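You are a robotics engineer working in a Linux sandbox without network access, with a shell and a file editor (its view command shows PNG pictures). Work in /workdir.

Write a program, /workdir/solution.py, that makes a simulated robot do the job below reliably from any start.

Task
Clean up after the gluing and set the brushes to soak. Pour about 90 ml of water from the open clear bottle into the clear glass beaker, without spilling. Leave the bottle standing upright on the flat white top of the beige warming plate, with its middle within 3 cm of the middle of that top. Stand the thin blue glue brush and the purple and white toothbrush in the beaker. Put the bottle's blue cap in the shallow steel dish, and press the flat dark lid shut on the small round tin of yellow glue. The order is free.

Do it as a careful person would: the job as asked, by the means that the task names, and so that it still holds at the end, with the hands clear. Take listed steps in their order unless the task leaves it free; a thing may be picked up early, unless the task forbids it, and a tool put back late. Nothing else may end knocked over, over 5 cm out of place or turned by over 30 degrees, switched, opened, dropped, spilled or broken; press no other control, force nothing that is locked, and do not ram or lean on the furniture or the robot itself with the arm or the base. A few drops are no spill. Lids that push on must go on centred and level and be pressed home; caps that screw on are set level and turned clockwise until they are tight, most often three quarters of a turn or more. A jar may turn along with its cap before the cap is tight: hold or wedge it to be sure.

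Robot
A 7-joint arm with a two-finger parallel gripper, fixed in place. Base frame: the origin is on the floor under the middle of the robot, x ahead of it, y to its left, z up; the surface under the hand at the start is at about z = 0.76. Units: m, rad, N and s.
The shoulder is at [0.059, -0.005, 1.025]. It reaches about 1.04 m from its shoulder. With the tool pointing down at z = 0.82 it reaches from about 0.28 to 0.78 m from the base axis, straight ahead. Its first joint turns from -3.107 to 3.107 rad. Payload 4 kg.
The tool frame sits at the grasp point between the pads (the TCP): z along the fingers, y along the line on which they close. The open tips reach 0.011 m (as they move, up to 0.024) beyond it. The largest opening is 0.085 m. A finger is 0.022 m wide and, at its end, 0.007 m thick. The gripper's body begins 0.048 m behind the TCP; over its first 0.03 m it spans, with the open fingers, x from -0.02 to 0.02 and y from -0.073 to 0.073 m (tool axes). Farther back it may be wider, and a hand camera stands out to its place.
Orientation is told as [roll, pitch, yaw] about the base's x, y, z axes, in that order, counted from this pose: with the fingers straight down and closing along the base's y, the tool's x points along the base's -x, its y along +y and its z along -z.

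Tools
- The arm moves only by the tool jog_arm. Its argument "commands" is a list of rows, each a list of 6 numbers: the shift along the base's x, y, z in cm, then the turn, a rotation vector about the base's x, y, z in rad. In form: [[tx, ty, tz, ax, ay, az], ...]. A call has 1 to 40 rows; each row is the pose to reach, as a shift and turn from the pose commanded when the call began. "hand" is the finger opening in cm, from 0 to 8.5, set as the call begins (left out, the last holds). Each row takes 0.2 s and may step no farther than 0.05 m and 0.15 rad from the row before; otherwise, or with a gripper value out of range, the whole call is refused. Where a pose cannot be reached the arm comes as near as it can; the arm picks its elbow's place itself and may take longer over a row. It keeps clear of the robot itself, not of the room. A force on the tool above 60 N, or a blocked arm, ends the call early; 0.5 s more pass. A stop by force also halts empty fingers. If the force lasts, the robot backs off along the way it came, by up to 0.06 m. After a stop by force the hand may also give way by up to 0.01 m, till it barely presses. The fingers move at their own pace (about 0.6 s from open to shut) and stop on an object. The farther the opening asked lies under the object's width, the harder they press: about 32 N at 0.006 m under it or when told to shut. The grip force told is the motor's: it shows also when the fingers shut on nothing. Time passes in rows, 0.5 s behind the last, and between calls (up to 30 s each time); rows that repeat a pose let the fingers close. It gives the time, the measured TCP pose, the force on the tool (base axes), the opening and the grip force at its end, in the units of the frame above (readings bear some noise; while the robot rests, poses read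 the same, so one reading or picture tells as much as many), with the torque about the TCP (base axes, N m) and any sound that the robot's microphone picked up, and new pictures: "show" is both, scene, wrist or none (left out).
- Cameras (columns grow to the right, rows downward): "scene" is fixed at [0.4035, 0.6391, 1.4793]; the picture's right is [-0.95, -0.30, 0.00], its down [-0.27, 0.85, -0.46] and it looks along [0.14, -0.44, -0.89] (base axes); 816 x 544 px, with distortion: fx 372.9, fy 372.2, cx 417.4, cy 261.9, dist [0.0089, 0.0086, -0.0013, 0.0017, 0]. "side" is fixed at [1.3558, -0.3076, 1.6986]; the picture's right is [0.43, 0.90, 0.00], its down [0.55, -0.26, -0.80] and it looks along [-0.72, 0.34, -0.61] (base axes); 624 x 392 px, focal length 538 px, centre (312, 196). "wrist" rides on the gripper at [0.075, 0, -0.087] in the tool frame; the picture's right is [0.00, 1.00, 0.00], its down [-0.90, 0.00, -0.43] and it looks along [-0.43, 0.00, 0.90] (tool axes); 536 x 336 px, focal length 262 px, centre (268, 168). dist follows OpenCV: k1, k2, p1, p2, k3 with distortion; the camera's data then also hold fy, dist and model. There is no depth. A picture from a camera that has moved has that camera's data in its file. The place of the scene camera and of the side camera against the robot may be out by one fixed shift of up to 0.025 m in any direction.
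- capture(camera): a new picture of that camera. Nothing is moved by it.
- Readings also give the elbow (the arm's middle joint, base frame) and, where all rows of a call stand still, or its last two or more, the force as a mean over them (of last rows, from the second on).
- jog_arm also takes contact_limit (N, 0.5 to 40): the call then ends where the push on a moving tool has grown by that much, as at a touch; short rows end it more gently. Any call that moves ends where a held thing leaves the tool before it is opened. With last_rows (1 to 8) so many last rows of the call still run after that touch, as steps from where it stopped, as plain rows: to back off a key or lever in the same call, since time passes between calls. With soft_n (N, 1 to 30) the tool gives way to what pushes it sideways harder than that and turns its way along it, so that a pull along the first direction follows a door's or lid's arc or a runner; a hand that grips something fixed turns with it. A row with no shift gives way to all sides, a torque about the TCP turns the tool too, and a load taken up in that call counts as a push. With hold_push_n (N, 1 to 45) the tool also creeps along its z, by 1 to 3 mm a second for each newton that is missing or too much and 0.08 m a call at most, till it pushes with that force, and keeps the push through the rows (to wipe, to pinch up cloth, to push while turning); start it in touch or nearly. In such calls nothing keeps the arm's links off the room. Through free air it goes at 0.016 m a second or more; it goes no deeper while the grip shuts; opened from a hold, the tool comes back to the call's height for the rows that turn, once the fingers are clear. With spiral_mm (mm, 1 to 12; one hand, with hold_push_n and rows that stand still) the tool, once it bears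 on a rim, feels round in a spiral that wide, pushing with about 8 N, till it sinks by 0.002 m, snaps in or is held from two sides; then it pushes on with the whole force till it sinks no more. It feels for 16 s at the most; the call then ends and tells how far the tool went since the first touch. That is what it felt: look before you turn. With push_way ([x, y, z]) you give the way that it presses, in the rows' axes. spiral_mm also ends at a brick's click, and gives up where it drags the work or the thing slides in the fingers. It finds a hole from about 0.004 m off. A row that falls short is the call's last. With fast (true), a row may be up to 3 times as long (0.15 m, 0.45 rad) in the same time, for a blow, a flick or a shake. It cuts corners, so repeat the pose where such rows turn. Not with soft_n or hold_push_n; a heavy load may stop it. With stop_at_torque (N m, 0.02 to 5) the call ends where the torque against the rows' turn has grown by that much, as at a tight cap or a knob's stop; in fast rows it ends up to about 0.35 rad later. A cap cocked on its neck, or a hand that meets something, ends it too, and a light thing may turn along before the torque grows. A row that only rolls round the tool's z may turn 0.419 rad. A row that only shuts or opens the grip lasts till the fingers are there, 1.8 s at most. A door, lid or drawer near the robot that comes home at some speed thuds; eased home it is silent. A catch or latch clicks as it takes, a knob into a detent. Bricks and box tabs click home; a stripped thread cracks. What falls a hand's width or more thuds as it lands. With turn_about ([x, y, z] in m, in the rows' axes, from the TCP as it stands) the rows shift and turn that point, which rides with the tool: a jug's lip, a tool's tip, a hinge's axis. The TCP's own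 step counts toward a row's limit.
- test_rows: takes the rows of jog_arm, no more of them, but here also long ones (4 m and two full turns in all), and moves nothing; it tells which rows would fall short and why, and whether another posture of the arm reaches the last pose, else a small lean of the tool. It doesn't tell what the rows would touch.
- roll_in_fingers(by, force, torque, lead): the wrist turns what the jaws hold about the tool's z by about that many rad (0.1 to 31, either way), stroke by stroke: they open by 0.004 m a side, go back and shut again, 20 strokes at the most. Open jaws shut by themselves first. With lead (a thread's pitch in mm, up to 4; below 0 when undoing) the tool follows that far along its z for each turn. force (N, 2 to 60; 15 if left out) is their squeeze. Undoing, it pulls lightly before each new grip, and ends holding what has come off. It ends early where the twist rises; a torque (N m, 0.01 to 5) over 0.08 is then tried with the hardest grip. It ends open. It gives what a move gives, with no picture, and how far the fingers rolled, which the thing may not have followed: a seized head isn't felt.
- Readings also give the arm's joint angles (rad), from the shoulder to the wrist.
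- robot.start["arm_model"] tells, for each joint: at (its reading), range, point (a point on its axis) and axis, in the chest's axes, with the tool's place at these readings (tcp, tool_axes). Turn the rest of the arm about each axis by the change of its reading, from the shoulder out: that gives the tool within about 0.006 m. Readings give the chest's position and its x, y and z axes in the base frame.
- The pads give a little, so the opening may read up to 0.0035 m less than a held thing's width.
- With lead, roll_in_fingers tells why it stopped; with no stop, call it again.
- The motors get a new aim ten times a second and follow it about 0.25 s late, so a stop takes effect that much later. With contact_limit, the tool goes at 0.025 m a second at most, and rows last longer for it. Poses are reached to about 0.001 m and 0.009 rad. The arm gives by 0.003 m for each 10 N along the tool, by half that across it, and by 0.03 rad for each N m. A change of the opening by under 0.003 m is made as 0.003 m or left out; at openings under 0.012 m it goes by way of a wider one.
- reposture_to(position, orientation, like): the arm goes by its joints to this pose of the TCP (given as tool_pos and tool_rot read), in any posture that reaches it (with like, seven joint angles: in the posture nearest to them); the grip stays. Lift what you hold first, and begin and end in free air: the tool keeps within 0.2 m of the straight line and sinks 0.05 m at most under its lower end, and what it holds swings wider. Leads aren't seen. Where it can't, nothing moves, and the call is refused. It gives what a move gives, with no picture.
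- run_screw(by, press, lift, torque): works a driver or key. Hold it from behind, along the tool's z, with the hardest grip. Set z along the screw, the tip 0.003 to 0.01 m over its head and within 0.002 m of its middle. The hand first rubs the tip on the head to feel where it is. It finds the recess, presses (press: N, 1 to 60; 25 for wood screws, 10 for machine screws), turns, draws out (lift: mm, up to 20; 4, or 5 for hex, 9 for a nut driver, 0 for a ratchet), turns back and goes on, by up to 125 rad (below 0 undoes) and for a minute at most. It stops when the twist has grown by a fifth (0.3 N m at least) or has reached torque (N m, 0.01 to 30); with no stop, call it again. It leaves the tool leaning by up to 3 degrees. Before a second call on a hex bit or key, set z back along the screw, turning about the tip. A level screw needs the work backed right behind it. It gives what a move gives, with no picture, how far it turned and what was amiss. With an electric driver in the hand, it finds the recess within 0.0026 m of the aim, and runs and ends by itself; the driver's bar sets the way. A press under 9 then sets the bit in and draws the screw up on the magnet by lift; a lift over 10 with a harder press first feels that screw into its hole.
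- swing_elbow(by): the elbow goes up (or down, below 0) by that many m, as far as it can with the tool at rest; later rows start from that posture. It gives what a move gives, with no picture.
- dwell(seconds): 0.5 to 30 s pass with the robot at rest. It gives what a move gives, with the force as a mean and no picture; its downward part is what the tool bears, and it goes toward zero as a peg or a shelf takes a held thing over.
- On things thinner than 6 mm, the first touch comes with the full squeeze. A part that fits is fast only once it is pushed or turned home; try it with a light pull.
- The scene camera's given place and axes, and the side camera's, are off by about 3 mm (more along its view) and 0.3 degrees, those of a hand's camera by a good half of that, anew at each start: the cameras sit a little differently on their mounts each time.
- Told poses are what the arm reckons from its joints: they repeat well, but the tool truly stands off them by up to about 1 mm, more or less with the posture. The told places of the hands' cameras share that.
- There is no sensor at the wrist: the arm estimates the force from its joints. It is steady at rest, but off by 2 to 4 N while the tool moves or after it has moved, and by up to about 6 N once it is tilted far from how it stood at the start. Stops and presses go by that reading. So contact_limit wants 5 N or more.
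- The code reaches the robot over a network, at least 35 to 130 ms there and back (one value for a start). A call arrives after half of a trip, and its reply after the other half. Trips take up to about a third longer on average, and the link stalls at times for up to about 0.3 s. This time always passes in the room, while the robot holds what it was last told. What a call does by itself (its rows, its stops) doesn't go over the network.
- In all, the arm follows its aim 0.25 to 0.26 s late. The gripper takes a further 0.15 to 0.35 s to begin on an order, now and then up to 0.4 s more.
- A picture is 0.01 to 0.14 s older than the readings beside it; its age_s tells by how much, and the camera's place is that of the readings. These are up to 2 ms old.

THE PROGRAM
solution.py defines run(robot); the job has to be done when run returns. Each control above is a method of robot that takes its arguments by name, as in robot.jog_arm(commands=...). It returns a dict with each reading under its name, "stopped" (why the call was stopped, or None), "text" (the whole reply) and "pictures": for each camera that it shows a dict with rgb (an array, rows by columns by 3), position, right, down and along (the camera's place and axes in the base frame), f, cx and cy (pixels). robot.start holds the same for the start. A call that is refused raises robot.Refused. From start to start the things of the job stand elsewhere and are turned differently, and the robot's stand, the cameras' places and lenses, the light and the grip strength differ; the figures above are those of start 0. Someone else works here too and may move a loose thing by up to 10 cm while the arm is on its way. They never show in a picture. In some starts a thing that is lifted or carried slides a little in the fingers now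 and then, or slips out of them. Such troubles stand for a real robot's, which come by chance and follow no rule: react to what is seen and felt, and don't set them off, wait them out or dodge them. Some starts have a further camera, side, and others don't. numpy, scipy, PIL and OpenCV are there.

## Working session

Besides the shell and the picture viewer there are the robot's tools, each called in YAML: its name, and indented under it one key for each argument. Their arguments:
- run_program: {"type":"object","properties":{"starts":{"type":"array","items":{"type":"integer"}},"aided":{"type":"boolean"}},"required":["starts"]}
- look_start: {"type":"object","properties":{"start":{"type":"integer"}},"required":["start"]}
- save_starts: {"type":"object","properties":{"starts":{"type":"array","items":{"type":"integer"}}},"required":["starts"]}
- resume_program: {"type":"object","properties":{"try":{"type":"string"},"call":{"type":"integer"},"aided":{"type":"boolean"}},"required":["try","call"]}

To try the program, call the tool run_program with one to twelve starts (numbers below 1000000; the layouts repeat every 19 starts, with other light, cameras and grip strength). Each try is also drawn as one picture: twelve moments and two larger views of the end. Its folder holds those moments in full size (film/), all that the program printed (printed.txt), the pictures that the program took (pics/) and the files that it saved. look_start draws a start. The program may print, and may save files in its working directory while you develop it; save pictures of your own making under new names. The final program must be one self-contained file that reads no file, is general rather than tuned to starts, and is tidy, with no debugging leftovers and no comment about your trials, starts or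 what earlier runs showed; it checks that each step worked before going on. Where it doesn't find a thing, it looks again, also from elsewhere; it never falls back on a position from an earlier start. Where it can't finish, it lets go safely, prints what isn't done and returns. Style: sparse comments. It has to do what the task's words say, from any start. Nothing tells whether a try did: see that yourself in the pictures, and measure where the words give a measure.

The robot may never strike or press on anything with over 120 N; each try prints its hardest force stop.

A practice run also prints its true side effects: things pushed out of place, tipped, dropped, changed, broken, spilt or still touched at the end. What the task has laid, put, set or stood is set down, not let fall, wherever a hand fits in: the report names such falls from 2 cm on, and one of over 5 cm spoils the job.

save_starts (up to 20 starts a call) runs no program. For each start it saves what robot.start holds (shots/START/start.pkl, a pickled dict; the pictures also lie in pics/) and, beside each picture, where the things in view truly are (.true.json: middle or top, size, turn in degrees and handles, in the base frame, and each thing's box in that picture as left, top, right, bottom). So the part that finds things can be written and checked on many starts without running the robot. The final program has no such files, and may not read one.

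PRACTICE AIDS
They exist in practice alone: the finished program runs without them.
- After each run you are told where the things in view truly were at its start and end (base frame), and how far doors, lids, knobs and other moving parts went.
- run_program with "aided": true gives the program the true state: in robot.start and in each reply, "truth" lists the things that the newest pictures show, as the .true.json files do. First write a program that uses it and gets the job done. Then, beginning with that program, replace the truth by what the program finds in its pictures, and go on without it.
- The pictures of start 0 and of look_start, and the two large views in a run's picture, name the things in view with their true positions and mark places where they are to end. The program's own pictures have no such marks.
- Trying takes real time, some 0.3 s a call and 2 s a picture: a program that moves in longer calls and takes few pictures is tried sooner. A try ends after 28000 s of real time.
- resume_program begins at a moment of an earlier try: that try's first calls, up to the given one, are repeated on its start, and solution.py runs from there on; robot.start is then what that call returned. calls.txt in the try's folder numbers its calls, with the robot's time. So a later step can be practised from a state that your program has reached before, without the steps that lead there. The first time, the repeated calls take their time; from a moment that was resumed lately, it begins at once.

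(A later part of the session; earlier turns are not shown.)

```bash
cd /workdir && ls runs/025_start70010 && cat runs/025_start70010/printed.txt && wc -l solution.py src/*.py
```

```text
calls.txt
film
film.png
pics
printed.txt
solution.py
park the bottle: the bottle is nowhere to be seen
park the bottle: the bottle is nowhere to be seen
park the bottle: the bottle is nowhere to be seen
park the bottle: the bottle is nowhere to be seen
Not done: park the bottle
  1763 solution.py
   136 src/a_head.py
   118 src/b_kin.py
    99 src/base0.py
   116 src/c_view.py
   438 src/d_find.py
   127 src/e_arm.py
   257 src/f_bench.py
   161 src/g_hand.py
   363 src/h_job.py
    47 src/i_run.py
  3625 total
```

```bash
cd /workdir && cat solution.py | sed -n 1,520p
```

```text
"""Pour the rinse water, park the bottle, soak the brushes, put the cap away and shut the glue tin."""
import copy
from collections import namedtuple
from contextlib import suppress
from functools import partial

import cv2
import numpy as np
from scipy import ndimage, optimize
from scipy.spatial.transform import Rotation

TABLE = 0.76
UP = np.array([0.0, 0.0, 1.0])
TOOL_DOWN = np.diag([-1.0, 1.0, -1.0])
POLE = np.array([-0.035, 0.158])
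CAMERA_AT = np.array([0.075, 0.0, -0.087])
CAMERA_TILT = 0.4456
CAMERA_AXES = np.array([[0.0, 1.0, 0.0], [-0.9024, 0.0, -0.431], [-0.431, 0.0, 0.9024]])


class Failed(Exception):
    """A step did not work."""


class NoWay(Failed):
    """The arm can't get there without touching something."""


# ---------------------------------------------------------------- geometry

def turn(vector):
    vector = np.asarray(vector, float)
    return Rotation.from_rotvec(vector.reshape(-1, 3)).as_matrix().reshape(vector.shape[:-1] + (3, 3))


def turn_of(matrix):
    return Rotation.from_matrix(matrix.reshape(-1, 3, 3)).as_rotvec().reshape(matrix.shape[:-1])


def about_z(angle):
    return turn(np.multiply.outer(angle, UP))


def about_y(angle):
    return turn(np.multiply.outer(angle, [0.0, 1.0, 0.0]))


def heading(angle):
    return np.stack([np.cos(angle), np.sin(angle), np.zeros_like(angle, float)], -1)


def bearing(vector):
    return np.arctan2(vector[..., 1], vector[..., 0])


def wrap(angle):
    return (angle + np.pi) % (2 * np.pi) - np.pi


def norm(vector):
    return np.linalg.norm(vector, axis=-1)


def unit(vector):
    return vector / np.maximum(norm(vector), 1e-12)[..., None]


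def apply(matrix, vector):
    return (matrix @ np.asarray(vector, float)[..., None])[..., 0]


def flipped(matrix):
    return np.swapaxes(matrix, -1, -2)


def at_height(xy, height):
    return np.array([xy[0], xy[1], TABLE]) + np.multiply.outer(height, UP)


def hand_frame(head, lean):
    """Tool axes with the camera on the side of `head` and the fingers leaning that way."""
    return about_z(head) @ about_y(-np.asarray(lean, float)) @ np.diag([1.0, -1.0, -1.0])


def grid(*axes):
    return [a.ravel() for a in np.meshgrid(*axes, indexing="ij")]


def between(a, b, count):
    """Poses on the straight way from a to b, without a itself."""
    spin = turn_of(b[1] @ flipped(a[1]))
    return [(a[0] + (b[0] - a[0]) * s, turn(spin * s) @ a[1]) for s in np.arange(1, count + 1) / count]


def line(a, b, step=0.04, angle=0.12):
    spin = norm(turn_of(b[1] @ flipped(a[1])))
    return between(a, b, max(1, int(np.ceil(max(np.max(norm(b[0] - a[0])) / step, np.max(spin) / angle)))))


def route(poses, step=0.04, angle=0.12):
    return [poses[0]] + [p for a, b in zip(poses, poses[1:]) for p in line(a, b, step, angle)]


def raised(pose, by):
    return pose[0] + np.multiply.outer(by, UP), pose[1]


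def backed(pose, by):
    return pose[0] - by * pose[1][..., 2], pose[1]


def nodded(pose, by):
    """The hand leans less by that angle."""
    return pose[0], pose[1] @ about_y(-np.asarray(by))


def spun(pose, by):
    return pose[0], pose[1] @ about_z(by)


def compose(a, b):
    return a[0] + apply(a[1], b[0]), a[1] @ b[1]


def inverse(pose):
    return -apply(flipped(pose[1]), pose[0]), flipped(pose[1])


def take(pose, index):
    return pose[0][index] if pose[0].ndim > 1 else pose[0], pose[1][index] if pose[1].ndim > 2 else pose[1]


def sighting(frame, point, depth, right=0.0, up=0.0):
    """The tool pose from which the hand camera sees the point that far off its middle."""
    ray = np.stack(np.broadcast_arrays(right, -up, 1.0), -1) @ CAMERA_AXES
    return point - apply(frame, CAMERA_AT + depth * ray), frame

# ---------------------------------------------------------------- arm model

class Kinematics:
    """Works on many postures at once."""

    def __init__(self, start):
        model, chest = start["arm_model"], np.array(start["chest position"])
        self.at, self.limits = np.array(model["at"]), np.array(model["range"])
        self.points, self.axes = np.array(model["point"]) + chest, unit(np.array(model["axis"], float))
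        self.tcp, self.frame = np.array(model["tcp"]) + chest, np.array(model["tool_axes"]).T
        self.skew = np.array([np.cross(np.eye(3), a) for a in self.axes])
        self.shoulder = np.r_[self.points[0, :2], self.points[1, 2]]
        self.lengths = norm(np.diff([self.shoulder, self.points[3], self.points[5], self.tcp], axis=0))

    def forward(self, q):
        sine, versine = np.sin(q - self.at)[..., None, None], 1 - np.cos(q - self.at)[..., None, None]
        turns = np.eye(3) + sine * self.skew + versine * (self.skew @ self.skew)
        frame, shift = np.broadcast_to(np.eye(3), (len(q), 3, 3)), np.zeros((len(q), 3))
        points, axes = np.empty((len(q), 7, 3)), np.empty((len(q), 7, 3))
        for j in range(7):
            points[:, j], axes[:, j] = frame @ self.points[j] + shift, frame @ self.axes[j]
            frame = frame @ turns[:, j]
            shift = points[:, j] - frame @ self.points[j]
        return frame @ self.tcp + shift, frame @ self.frame, points, axes

    def track(self, q, pose, rounds=3):
        """Least joint motion to the pose, as the arm's own controller makes it."""
        for n in range(rounds + 1):
            tcp, frame, points, axes = self.forward(q)
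            spin = 0.5 * np.cross(flipped(frame), flipped(np.broadcast_to(pose[1], frame.shape))).sum(1)
            error = np.concatenate([pose[0] - tcp, 0.3 * spin], -1)
            if n == rounds:
                return q, norm(error), points
            jacobian = np.concatenate([np.cross(axes, tcp[:, None] - points), 0.3 * axes], -1)
            step = apply(jacobian, np.linalg.solve(flipped(jacobian) @ jacobian + 2e-5 * np.eye(6), error[..., None])[..., 0])
            q = q + step * np.minimum(1, 0.5 / np.maximum(np.abs(step).max(1), 1e-9))[:, None]

    def posture(self, pose, swivel):
        """Joint angles for the pose with the elbow swung out of the upright plane by `swivel`."""
        upper, fore, hand = self.lengths
        reach = pose[0] - hand * pose[1][..., 2] - self.shoulder
        reach = np.broadcast_to(reach, (len(swivel), 3))
        way, length = unit(reach), np.clip(norm(reach), 0.15, upper + fore - 1e-3)
        along = (upper ** 2 - fore ** 2 + length ** 2) / (2 * length)
        out = apply(turn(way * swivel[:, None]), unit(UP - way * way[:, 2:]))
        elbow = way * along[:, None] + out * np.sqrt(upper ** 2 - along ** 2)[:, None]
        side = np.where(np.cos(bearing(elbow) - bearing(reach)) < 0, -1, 1)
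        q1, q2 = bearing(elbow * side[:, None]), side * np.arccos(elbow[:, 2] / upper)
        frame = about_z(q1) @ about_y(q2)
        forearm = apply(flipped(frame), unit(reach - elbow))
        q3, q4 = -bearing(forearm), np.arccos(forearm[:, 2])
        rest = flipped(frame @ about_z(-q3) @ about_y(q4)) @ pose[1] @ about_z(np.pi)
        q5, q6 = -bearing(rest[..., 2]), np.arccos(np.clip(rest[:, 2, 2], -1, 1))
        q7 = -np.arctan2(rest[:, 2, 1], -rest[:, 2, 0])
        return self.track(np.stack([q1, q2, q3, q4, q5, q6, q7], -1), pose, 4)[0]

    def slack(self, q):
        return np.minimum(q - self.limits[:, 0], self.limits[:, 1] - q).min(-1)


def tip_reach(gap):
    """How far the finger tips stand beyond the TCP."""
    return np.sqrt(0.057 ** 2 - (gap / 2 - 0.005) ** 2) - 0.0322


def hand_balls(gap):
    """Balls (x, y, z, radius in the tool frame) that cover the hand."""
    tip, half = tip_reach(gap), gap / 2
    balls = [(0, 0, z, 0.046) for z in (-0.115, -0.15, -0.19, -0.23, -0.27)]
    balls += [(0, 0, -0.075, 0.028), (0.055, 0, -0.11, 0.018), (0, 0, -0.31, 0.062)]
    for s in (-1, 1):
        balls += [(x, s * (half + 0.004), tip - z, 0.006) for x in (-0.006, 0.006) for z in (0.006, 0.016, 0.027)]
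        balls += [(0, s * (half + 0.014), tip - 0.044, 0.018), (0, s * (half / 2 + 0.033), tip / 2 - 0.061, 0.021),
                  (0, s * (half / 4 + 0.043), -0.076, 0.022), (0, s * 0.028, -0.08, 0.028),
                  (0.079, s * 0.011, -0.091, 0.022), (-0.044, s * 0.011, -0.091, 0.023),
                  (0.06, s * 0.031, -0.14, 0.023), (0.06, s * 0.01, -0.14, 0.023)]
    return np.array(balls)


class Room:
    """What stands on the bench: fixtures as a field of distances, loose things as upright cylinders."""

    def __init__(self):
        self.cylinders, self.field, self.low, self.cell = {}, np.ones((2, 2, 2)), np.zeros(3), 0.005
        self.leeway = 0.0

    def furnish(self, patch, heights):
        heights = ndimage.maximum_filter(heights, 2)[::2, ::2]
        self.low, self.cell = at_height(patch.low, 0.0), 2 * patch.cell
        if heights.any():
            empty = heights[..., None] <= np.arange(0, 0.4, self.cell)
            self.field = ndimage.distance_transform_edt(empty, sampling=self.cell).astype(np.float32)

    def clearance(self, centres, radii, skip=()):
        index = np.moveaxis((centres - self.low) / self.cell, -1, 0)
        gap = ndimage.map_coordinates(self.field, index, order=1, mode="nearest")
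        for name, parts in self.cylinders.items():
            for xy, radius, top in parts if name not in skip else ():
                flat = np.hypot(centres[..., 0] - xy[0], centres[..., 1] - xy[1]) - radius
                high = centres[..., 2] - TABLE - top
                outside = np.hypot(np.maximum(flat, 0), np.maximum(high, 0))
                gap = np.minimum(gap, outside + np.minimum(np.maximum(flat, high), 0))
        return (gap - radii).min(-1)

    def hand_clearance(self, pose, balls, skip=()):
        centres = pose[0][..., None, :] + balls[:, :3] @ flipped(pose[1])
        big = balls[:, 3] > 0.015
        floor = (centres[..., big, 2] - balls[big, 3]).min(-1) - TABLE + 0.01
        return np.minimum(self.clearance(centres, balls[:, 3], skip) + self.leeway, floor)

    def arm_clearance(self, points):
        s = np.linspace(0, 1, 6)[:, None]
        upper = points[:, 1, None] * (1 - s[2:]) + points[:, 3, None] * s[2:]
        fore = points[:, 3, None] * (1 - s[1:]) + points[:, 5, None] * s[1:]
        centres = np.concatenate([upper, fore], 1)
        pole = norm(centres[..., :2] - POLE).min(1) - 0.11
        return np.min([self.clearance(centres, 0.06, ["arm"]), centres[..., 2].min(1) - TABLE - 0.16, pole], 0)


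# ---------------------------------------------------------------- pictures

class Patch:
    """A level grid over the bench; rows run along x, columns along y."""

    def __init__(self, low, high, cell):
        self.low, self.cell = np.array(low, float), cell
        self.shape = tuple(np.round((np.array(high) - self.low) / cell).astype(int) + 1)

    @classmethod
    def around(cls, xy, half, cell):
        return cls(np.array(xy[:2]) - half, np.array(xy[:2]) + half, cell)

    def place(self, index):
        return self.low + np.array(index, float) * self.cell

    def places(self):
        return self.place(np.moveaxis(np.indices(self.shape), 0, -1))

    def peak(self, score):
        """Place and value of the highest score, between the cells."""
        index = np.array(np.unravel_index(np.argmax(score), score.shape))
        near = np.pad(score, 1, mode="edge")[index[0]:index[0] + 3, index[1]:index[1] + 3]
        shift = [0.5 * (a - c) / min(a - 2 * b + c, -1e-9) for a, b, c in (near[:, 1], near[1])]
        return self.place(index + np.clip(shift, -0.5, 0.5)), float(near[1, 1])


class View:
    """A picture of the hand camera, without the fingers."""

    def __init__(self, picture, pose, gap, mount=(0.0, 0.0, 0.0)):
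        self.shot = picture, pose, gap
        self.rgb = np.ascontiguousarray(picture["rgb"]).astype(np.float32)
        self.position = picture["position"] + pose[1] @ mount
        axes = np.array([picture["right"], picture["down"], picture["along"]], float)
        self.focal = picture["f"]
        lens = np.array([[self.focal, 0, picture["cx"] - 0.5], [0, self.focal, picture["cy"] - 0.5], [0, 0, 1]])
        self.matrix = lens @ axes
        self.free = np.ones(self.rgb.shape[:2], np.float32)
        for outline in finger_outlines(gap):
            self.hide(pose[0] + outline @ pose[1].T)

    def hide(self, points):
        cv2.fillConvexPoly(self.free, cv2.convexHull(np.round(self.pixels(points)).astype(np.int32)), 0)

    def without(self, points):
        other = copy.copy(self)
        other.free = self.free.copy()
        other.hide(points)
        return other

    def pixels(self, points):
        local = (points - self.position) @ self.matrix.T
        return local[..., :2] / np.maximum(local[..., 2:], 1e-3)

    def flat(self, image, patch, height):
        """The picture as it would lie on a level plane at that height."""
        origin = at_height(patch.low, height) - self.position
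        warp = self.matrix @ np.array([[0, patch.cell, 0], [patch.cell, 0, 0], origin]).T
        return cv2.warpPerspective(image, warp, patch.shape[::-1], flags=cv2.INTER_LINEAR | cv2.WARP_INVERSE_MAP)

    def seen(self, patch, height):
        return (self.flat(self.free, patch, height) > 0.99).astype(np.float32)

    @staticmethod
    def sample(image, pixels):
        rows = pixels.astype(np.float32).reshape(len(pixels) if pixels.ndim > 2 else 1, -1, 2)
        values = cv2.remap(image, rows[..., 0], rows[..., 1], cv2.INTER_LINEAR)
        return values.reshape(pixels.shape[:-1] + image.shape[2:])

    def at(self, image, points):
        return self.sample(image, self.pixels(points))


def finger_outlines(gap):
    tip, half = tip_reach(gap), gap / 2
    parts = [(0.013, half - 0.002, half + 0.01, tip - 0.04, tip + 0.002),
             (0.015, half - 0.002, half + 0.03, tip - 0.052, tip - 0.036),
             (0.021, half * 0.8, half + 0.04, -0.065, tip - 0.053), (0.02, 0, 0.06, -0.08, -0.06)]
    return [np.stack(grid([-x, x], [s * a, s * b], [c, d]), -1) for x, a, b, c, d in parts for s in (-1, 1)]


def edge_field(image, floor=2.0):
    """Twice the direction of the edge at each cell, as a vector that is long where the edge is clear."""
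    dx, dy = (cv2.Scharr(image, -1, a, 1 - a, scale=1 / 32) for a in (0, 1))
    xx, yy, xy = (cv2.GaussianBlur((a * b).mean(-1), (0, 0), 0.8) for a, b in ((dx, dx), (dy, dy), (dx, dy)))
    return (xx - yy) / (xx + yy + floor ** 2), 2 * xy / (xx + yy + floor ** 2)


def ring_kernel(radius, cell, width=0.7):
    size = int(radius / cell) + 3
    x, y = np.mgrid[-size:size + 1, -size:size + 1]
    weight = np.exp(-0.5 * ((np.hypot(x, y) - radius / cell) / width) ** 2)
    return (weight / weight.sum()).astype(np.float32), 2 * np.arctan2(y, x).astype(np.float32)


def spread(image, kernel):
    return cv2.filter2D(image, -1, kernel, borderType=cv2.BORDER_CONSTANT)


def ring_votes(views, patch, radius, height):
    """Sum over the views of how well a level ring about each cell lies on edges, and the number of those views."""
    weight, angle = ring_kernel(radius, patch.cell)
    total, count = np.zeros(patch.shape, np.float32), np.zeros(patch.shape, np.float32)
    for view in views:
        seen = cv2.erode(view.seen(patch, height), np.ones((5, 5)))
        if not seen.any():
            continue
        box = ndimage.find_objects(seen.astype(int))[0]
        cosine, sine = edge_field(view.flat(view.rgb, patch, height)[box])
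        seen = seen[box]
        total[box] += spread(cosine * seen, weight * np.cos(angle)) + spread(sine * seen, weight * np.sin(angle))
        count[box] += spread(seen, weight)
    return total, count


# ---------------------------------------------------------------- finding things

def ramp(value, low, high):
    return np.clip((value - low) / (high - low), 0, 1)


def blue(r, g, b):
    return ramp((b - g) / (b + 30), 0.08, 0.24) * ramp(g - r, -5, 5)


def purple(r, g, b):
    return ramp((np.minimum(r, b) - g) / (b + 30), 0.05, 0.18) * ramp(b - r, -10, 10)


def yellow(r, g, b):
    return ramp((g - b) / (g + 30), 0.12, 0.26)


def dull(r, g, b):
    return ramp((np.maximum(r, b) - np.minimum(r, b)) / (g + 30), 0.26, 0.16) * ramp(g, 200, 140)


def beige(r, g, b):
    return ramp((g - b) / (g + 30), 0.02, 0.06) * ramp(np.abs(r - g) / (g + 30), 0.12, 0.07) * ramp(g, 70, 110)


def white(r, g, b):
    return ramp(np.abs(r - b) / (g + 30), 0.16, 0.1) * ramp(g, 90, 130) * (1 - beige(r, g, b))


Round = namedtuple("Round", "radius height rings colour least")
Stick = namedtuple("Stick", "length handle width colour")

# Rings are (radius, height, weight). Lengths of a stick count from the end of its handle.
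ROUND = {
    "pot": Round(0.041, 0.098, [(0.0395, 0.095, 0.6), (0.0405, 0.005, 0.4)], None, 0.42),
    "dispenser": Round(0.03, 0.093, [(0.0235, 0.089, 1.0)], None, 0.5),
    "cap": Round(0.0235, 0.026, [(0.0235, 0.026, 1.0)], blue, 0.35),
    "tin": Round(0.03, 0.02, [(0.028, 0.018, 1.0)], yellow, 0.35),
    "lid": Round(0.0315, 0.008, [(0.0318, 0.0065, 1.0)], dull, 0.4),
    "dish": Round(0.051, 0.028, [(0.0505, 0.026, 0.5), (0.042, 0.008, 0.5)], None, 0.35),
    "bottle": Round(0.035, 0.136, [(0.0155, 0.136, 0.3), (0.0184, 0.136, 0.3), (0.034, 0.088, 0.25), (0.0175, 0.112, 0.15)],
                    None, 0.3),
    "beaker": Round(0.037, 0.095, [(0.0335, 0.094, 0.75), (0.033, 0.001, 0.25)], None, 0.22),
}
STICK = {"glue brush": Stick(0.138, 0.1, 0.011, blue), "toothbrush": Stick(0.181, 0.104, 0.013, purple)}
MOUTH = (0.0155, 0.0184)
PLATE_HALF, PLATE_HEIGHT = (0.1, 0.055), 0.074


def colour_map(views, patch, colour, height):
    """How much of the colour the views agree on at each cell of a level plane."""
    total, count = np.zeros(patch.shape, np.float32), np.zeros(patch.shape, np.float32)
    for view in views:
        total += view.flat(colour(*np.moveaxis(view.rgb, -1, 0)) * view.free, patch, height)
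        count += view.flat(view.free, patch, height)
    return total / np.maximum(count, 0.5)


def round_score(views, patch, kind, lift=0.0):
    score = 0
    for radius, height, weight in kind.rings:
        total, count = ring_votes(views, patch, radius, height + lift)
        score = score + weight * total / np.maximum(count + min(0.15 * (len(views) - 1), 0.7), 0.75)
    if kind.colour:
        disc = np.ones((int(1.2 * kind.radius / patch.cell),) * 2, np.float32)
        score = score * ramp(spread(colour_map(views, patch, kind.colour, kind.height + lift), disc / disc.size), -0.1, 0.5)
    return score


def bar_kernel(cell, angle, inner, outer):
    """Mean over a turned rectangle, and over the frame between it and a larger one."""
    size = int(np.hypot(*outer) / cell) + 2
    x, y = np.mgrid[-size:size + 1, -size:size + 1] * cell
    u, v = np.abs(x * np.cos(angle) + y * np.sin(angle)), np.abs(y * np.cos(angle) - x * np.sin(angle))
    core, whole = (ramp(a - u, -cell / 2, cell / 2) * ramp(b - v, -cell / 2, cell / 2) for a, b in (inner, outer))
    return (core / core.sum()).astype(np.float32), ((whole - core) / (whole - core).sum()).astype(np.float32)


def best_bar(patch, inside, around, inner, outer, angles):
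    found = []
    for angle in angles:
        core, frame = bar_kernel(patch.cell, angle, inner, outer)
        xy, score = patch.peak(spread(inside, core) + spread(around, frame))
        found.append((score, angle, xy))
    return max(found, key=lambda f: f[0])


def find_bar(patch, maps, inner, outer):
    """Score, angle and middle of a rectangle: first roughly, then on a finer grid."""
    _, angle, xy = best_bar(patch, *maps(patch), inner, outer, np.arange(0, np.pi, 0.09))
    near = Patch.around(xy, outer[0] + 0.02, patch.cell / 2)
    return best_bar(near, *maps(near), inner, outer, angle + np.arange(-0.07, 0.071, 0.01))


def find_stick(views, patch, kind, before=0.0):
    """Score, end of the handle and the bearing from there to the bristles (as `before` if the ends aren't in view)."""
    def maps(where):
        share = colour_map(views, where, kind.colour, 0.008)
        bridge = cv2.getStructuringElement(cv2.MORPH_ELLIPSE, (int(0.005 / where.cell) * 2 + 1,) * 2)
        return cv2.morphologyEx(share, cv2.MORPH_CLOSE, bridge), -share

    inner = np.array([kind.handle, kind.width]) / 2
    score, angle, xy = find_bar(patch, maps, inner, inner + [0.01, 0.006])

    def neck_contrast(way):
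        along, across = np.meshgrid(inner[0] + np.arange(0.004, 0.036, 0.002), [0, -0.012, 0.012])
        points = at_height(xy, 0.008) + along[..., None] * heading(way) + across[..., None] * heading(way + np.pi / 2)
        colours = [v.at(v.rgb, points) for v in views if v.at(v.free, points).min() > 0.5]
        return np.median([np.minimum(norm(c[0] - c[1]), norm(c[0] - c[2])).mean() for c in colours]) if colours else np.nan

    ends = np.array([neck_contrast(angle), neck_contrast(angle + np.pi)])
    angle += np.pi * (np.cos(angle - before) < 0 if np.isnan(ends).any() else np.argmax(ends))
    return score, xy - inner[0] * heading(angle)[:2], angle


def find_rolled(views, patch, kind):
    """Score, bearing of the axis and middle of a round thing that lies on its side."""
    def maps(where):
        share = colour_map(views, where, kind.colour, 1.4 * kind.radius) ** 2
        return share, -share

    inner = np.array([kind.height / 2, kind.radius])
    return find_bar(patch, maps, inner, inner + 0.008)


def find_standing(views, xy, kind):
    """Score and points along a stick that stands in the beaker at `xy` and leans on its rim."""
    way, aside, back = grid(np.arange(72) * np.pi / 36, np.linspace(-0.024, 0.024, 7), [-0.01, 0.0, 0.01, 0.02, 0.028])
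    inside = np.hypot(aside, back) < 0.03
    tip = (at_height(xy, 0.005) + aside[:, None] * heading(way + np.pi / 2) - back[:, None] * heading(way))[inside]
    axis = unit(at_height(xy, 0.097) + 0.029 * heading(way[inside]) - tip)
    points = tip[:, None] + np.linspace(0, kind.length, 24)[:, None] * axis[:, None]
    handle = points[:, int(24 * (1 - kind.handle / kind.length)) + 1:]
    total = 0
    for view in views:
        share = cv2.morphologyEx(kind.colour(*np.moveaxis(view.rgb, -1, 0)), cv2.MORPH_CLOSE, np.ones((7, 7)))
        total = total + view.at(cv2.GaussianBlur(share, (0, 0), 2.0), handle).mean(1)
    return total.max() / len(views), points[np.argmax(total)]


def find_plate(views, patch):
    def maps(where):
        return [0.5 * colour_map(views, where, colour, PLATE_HEIGHT) for colour in (white, beige)]

    return find_bar(patch, maps, np.array(PLATE_HALF), np.array(PLATE_HALF) + 0.01)
```

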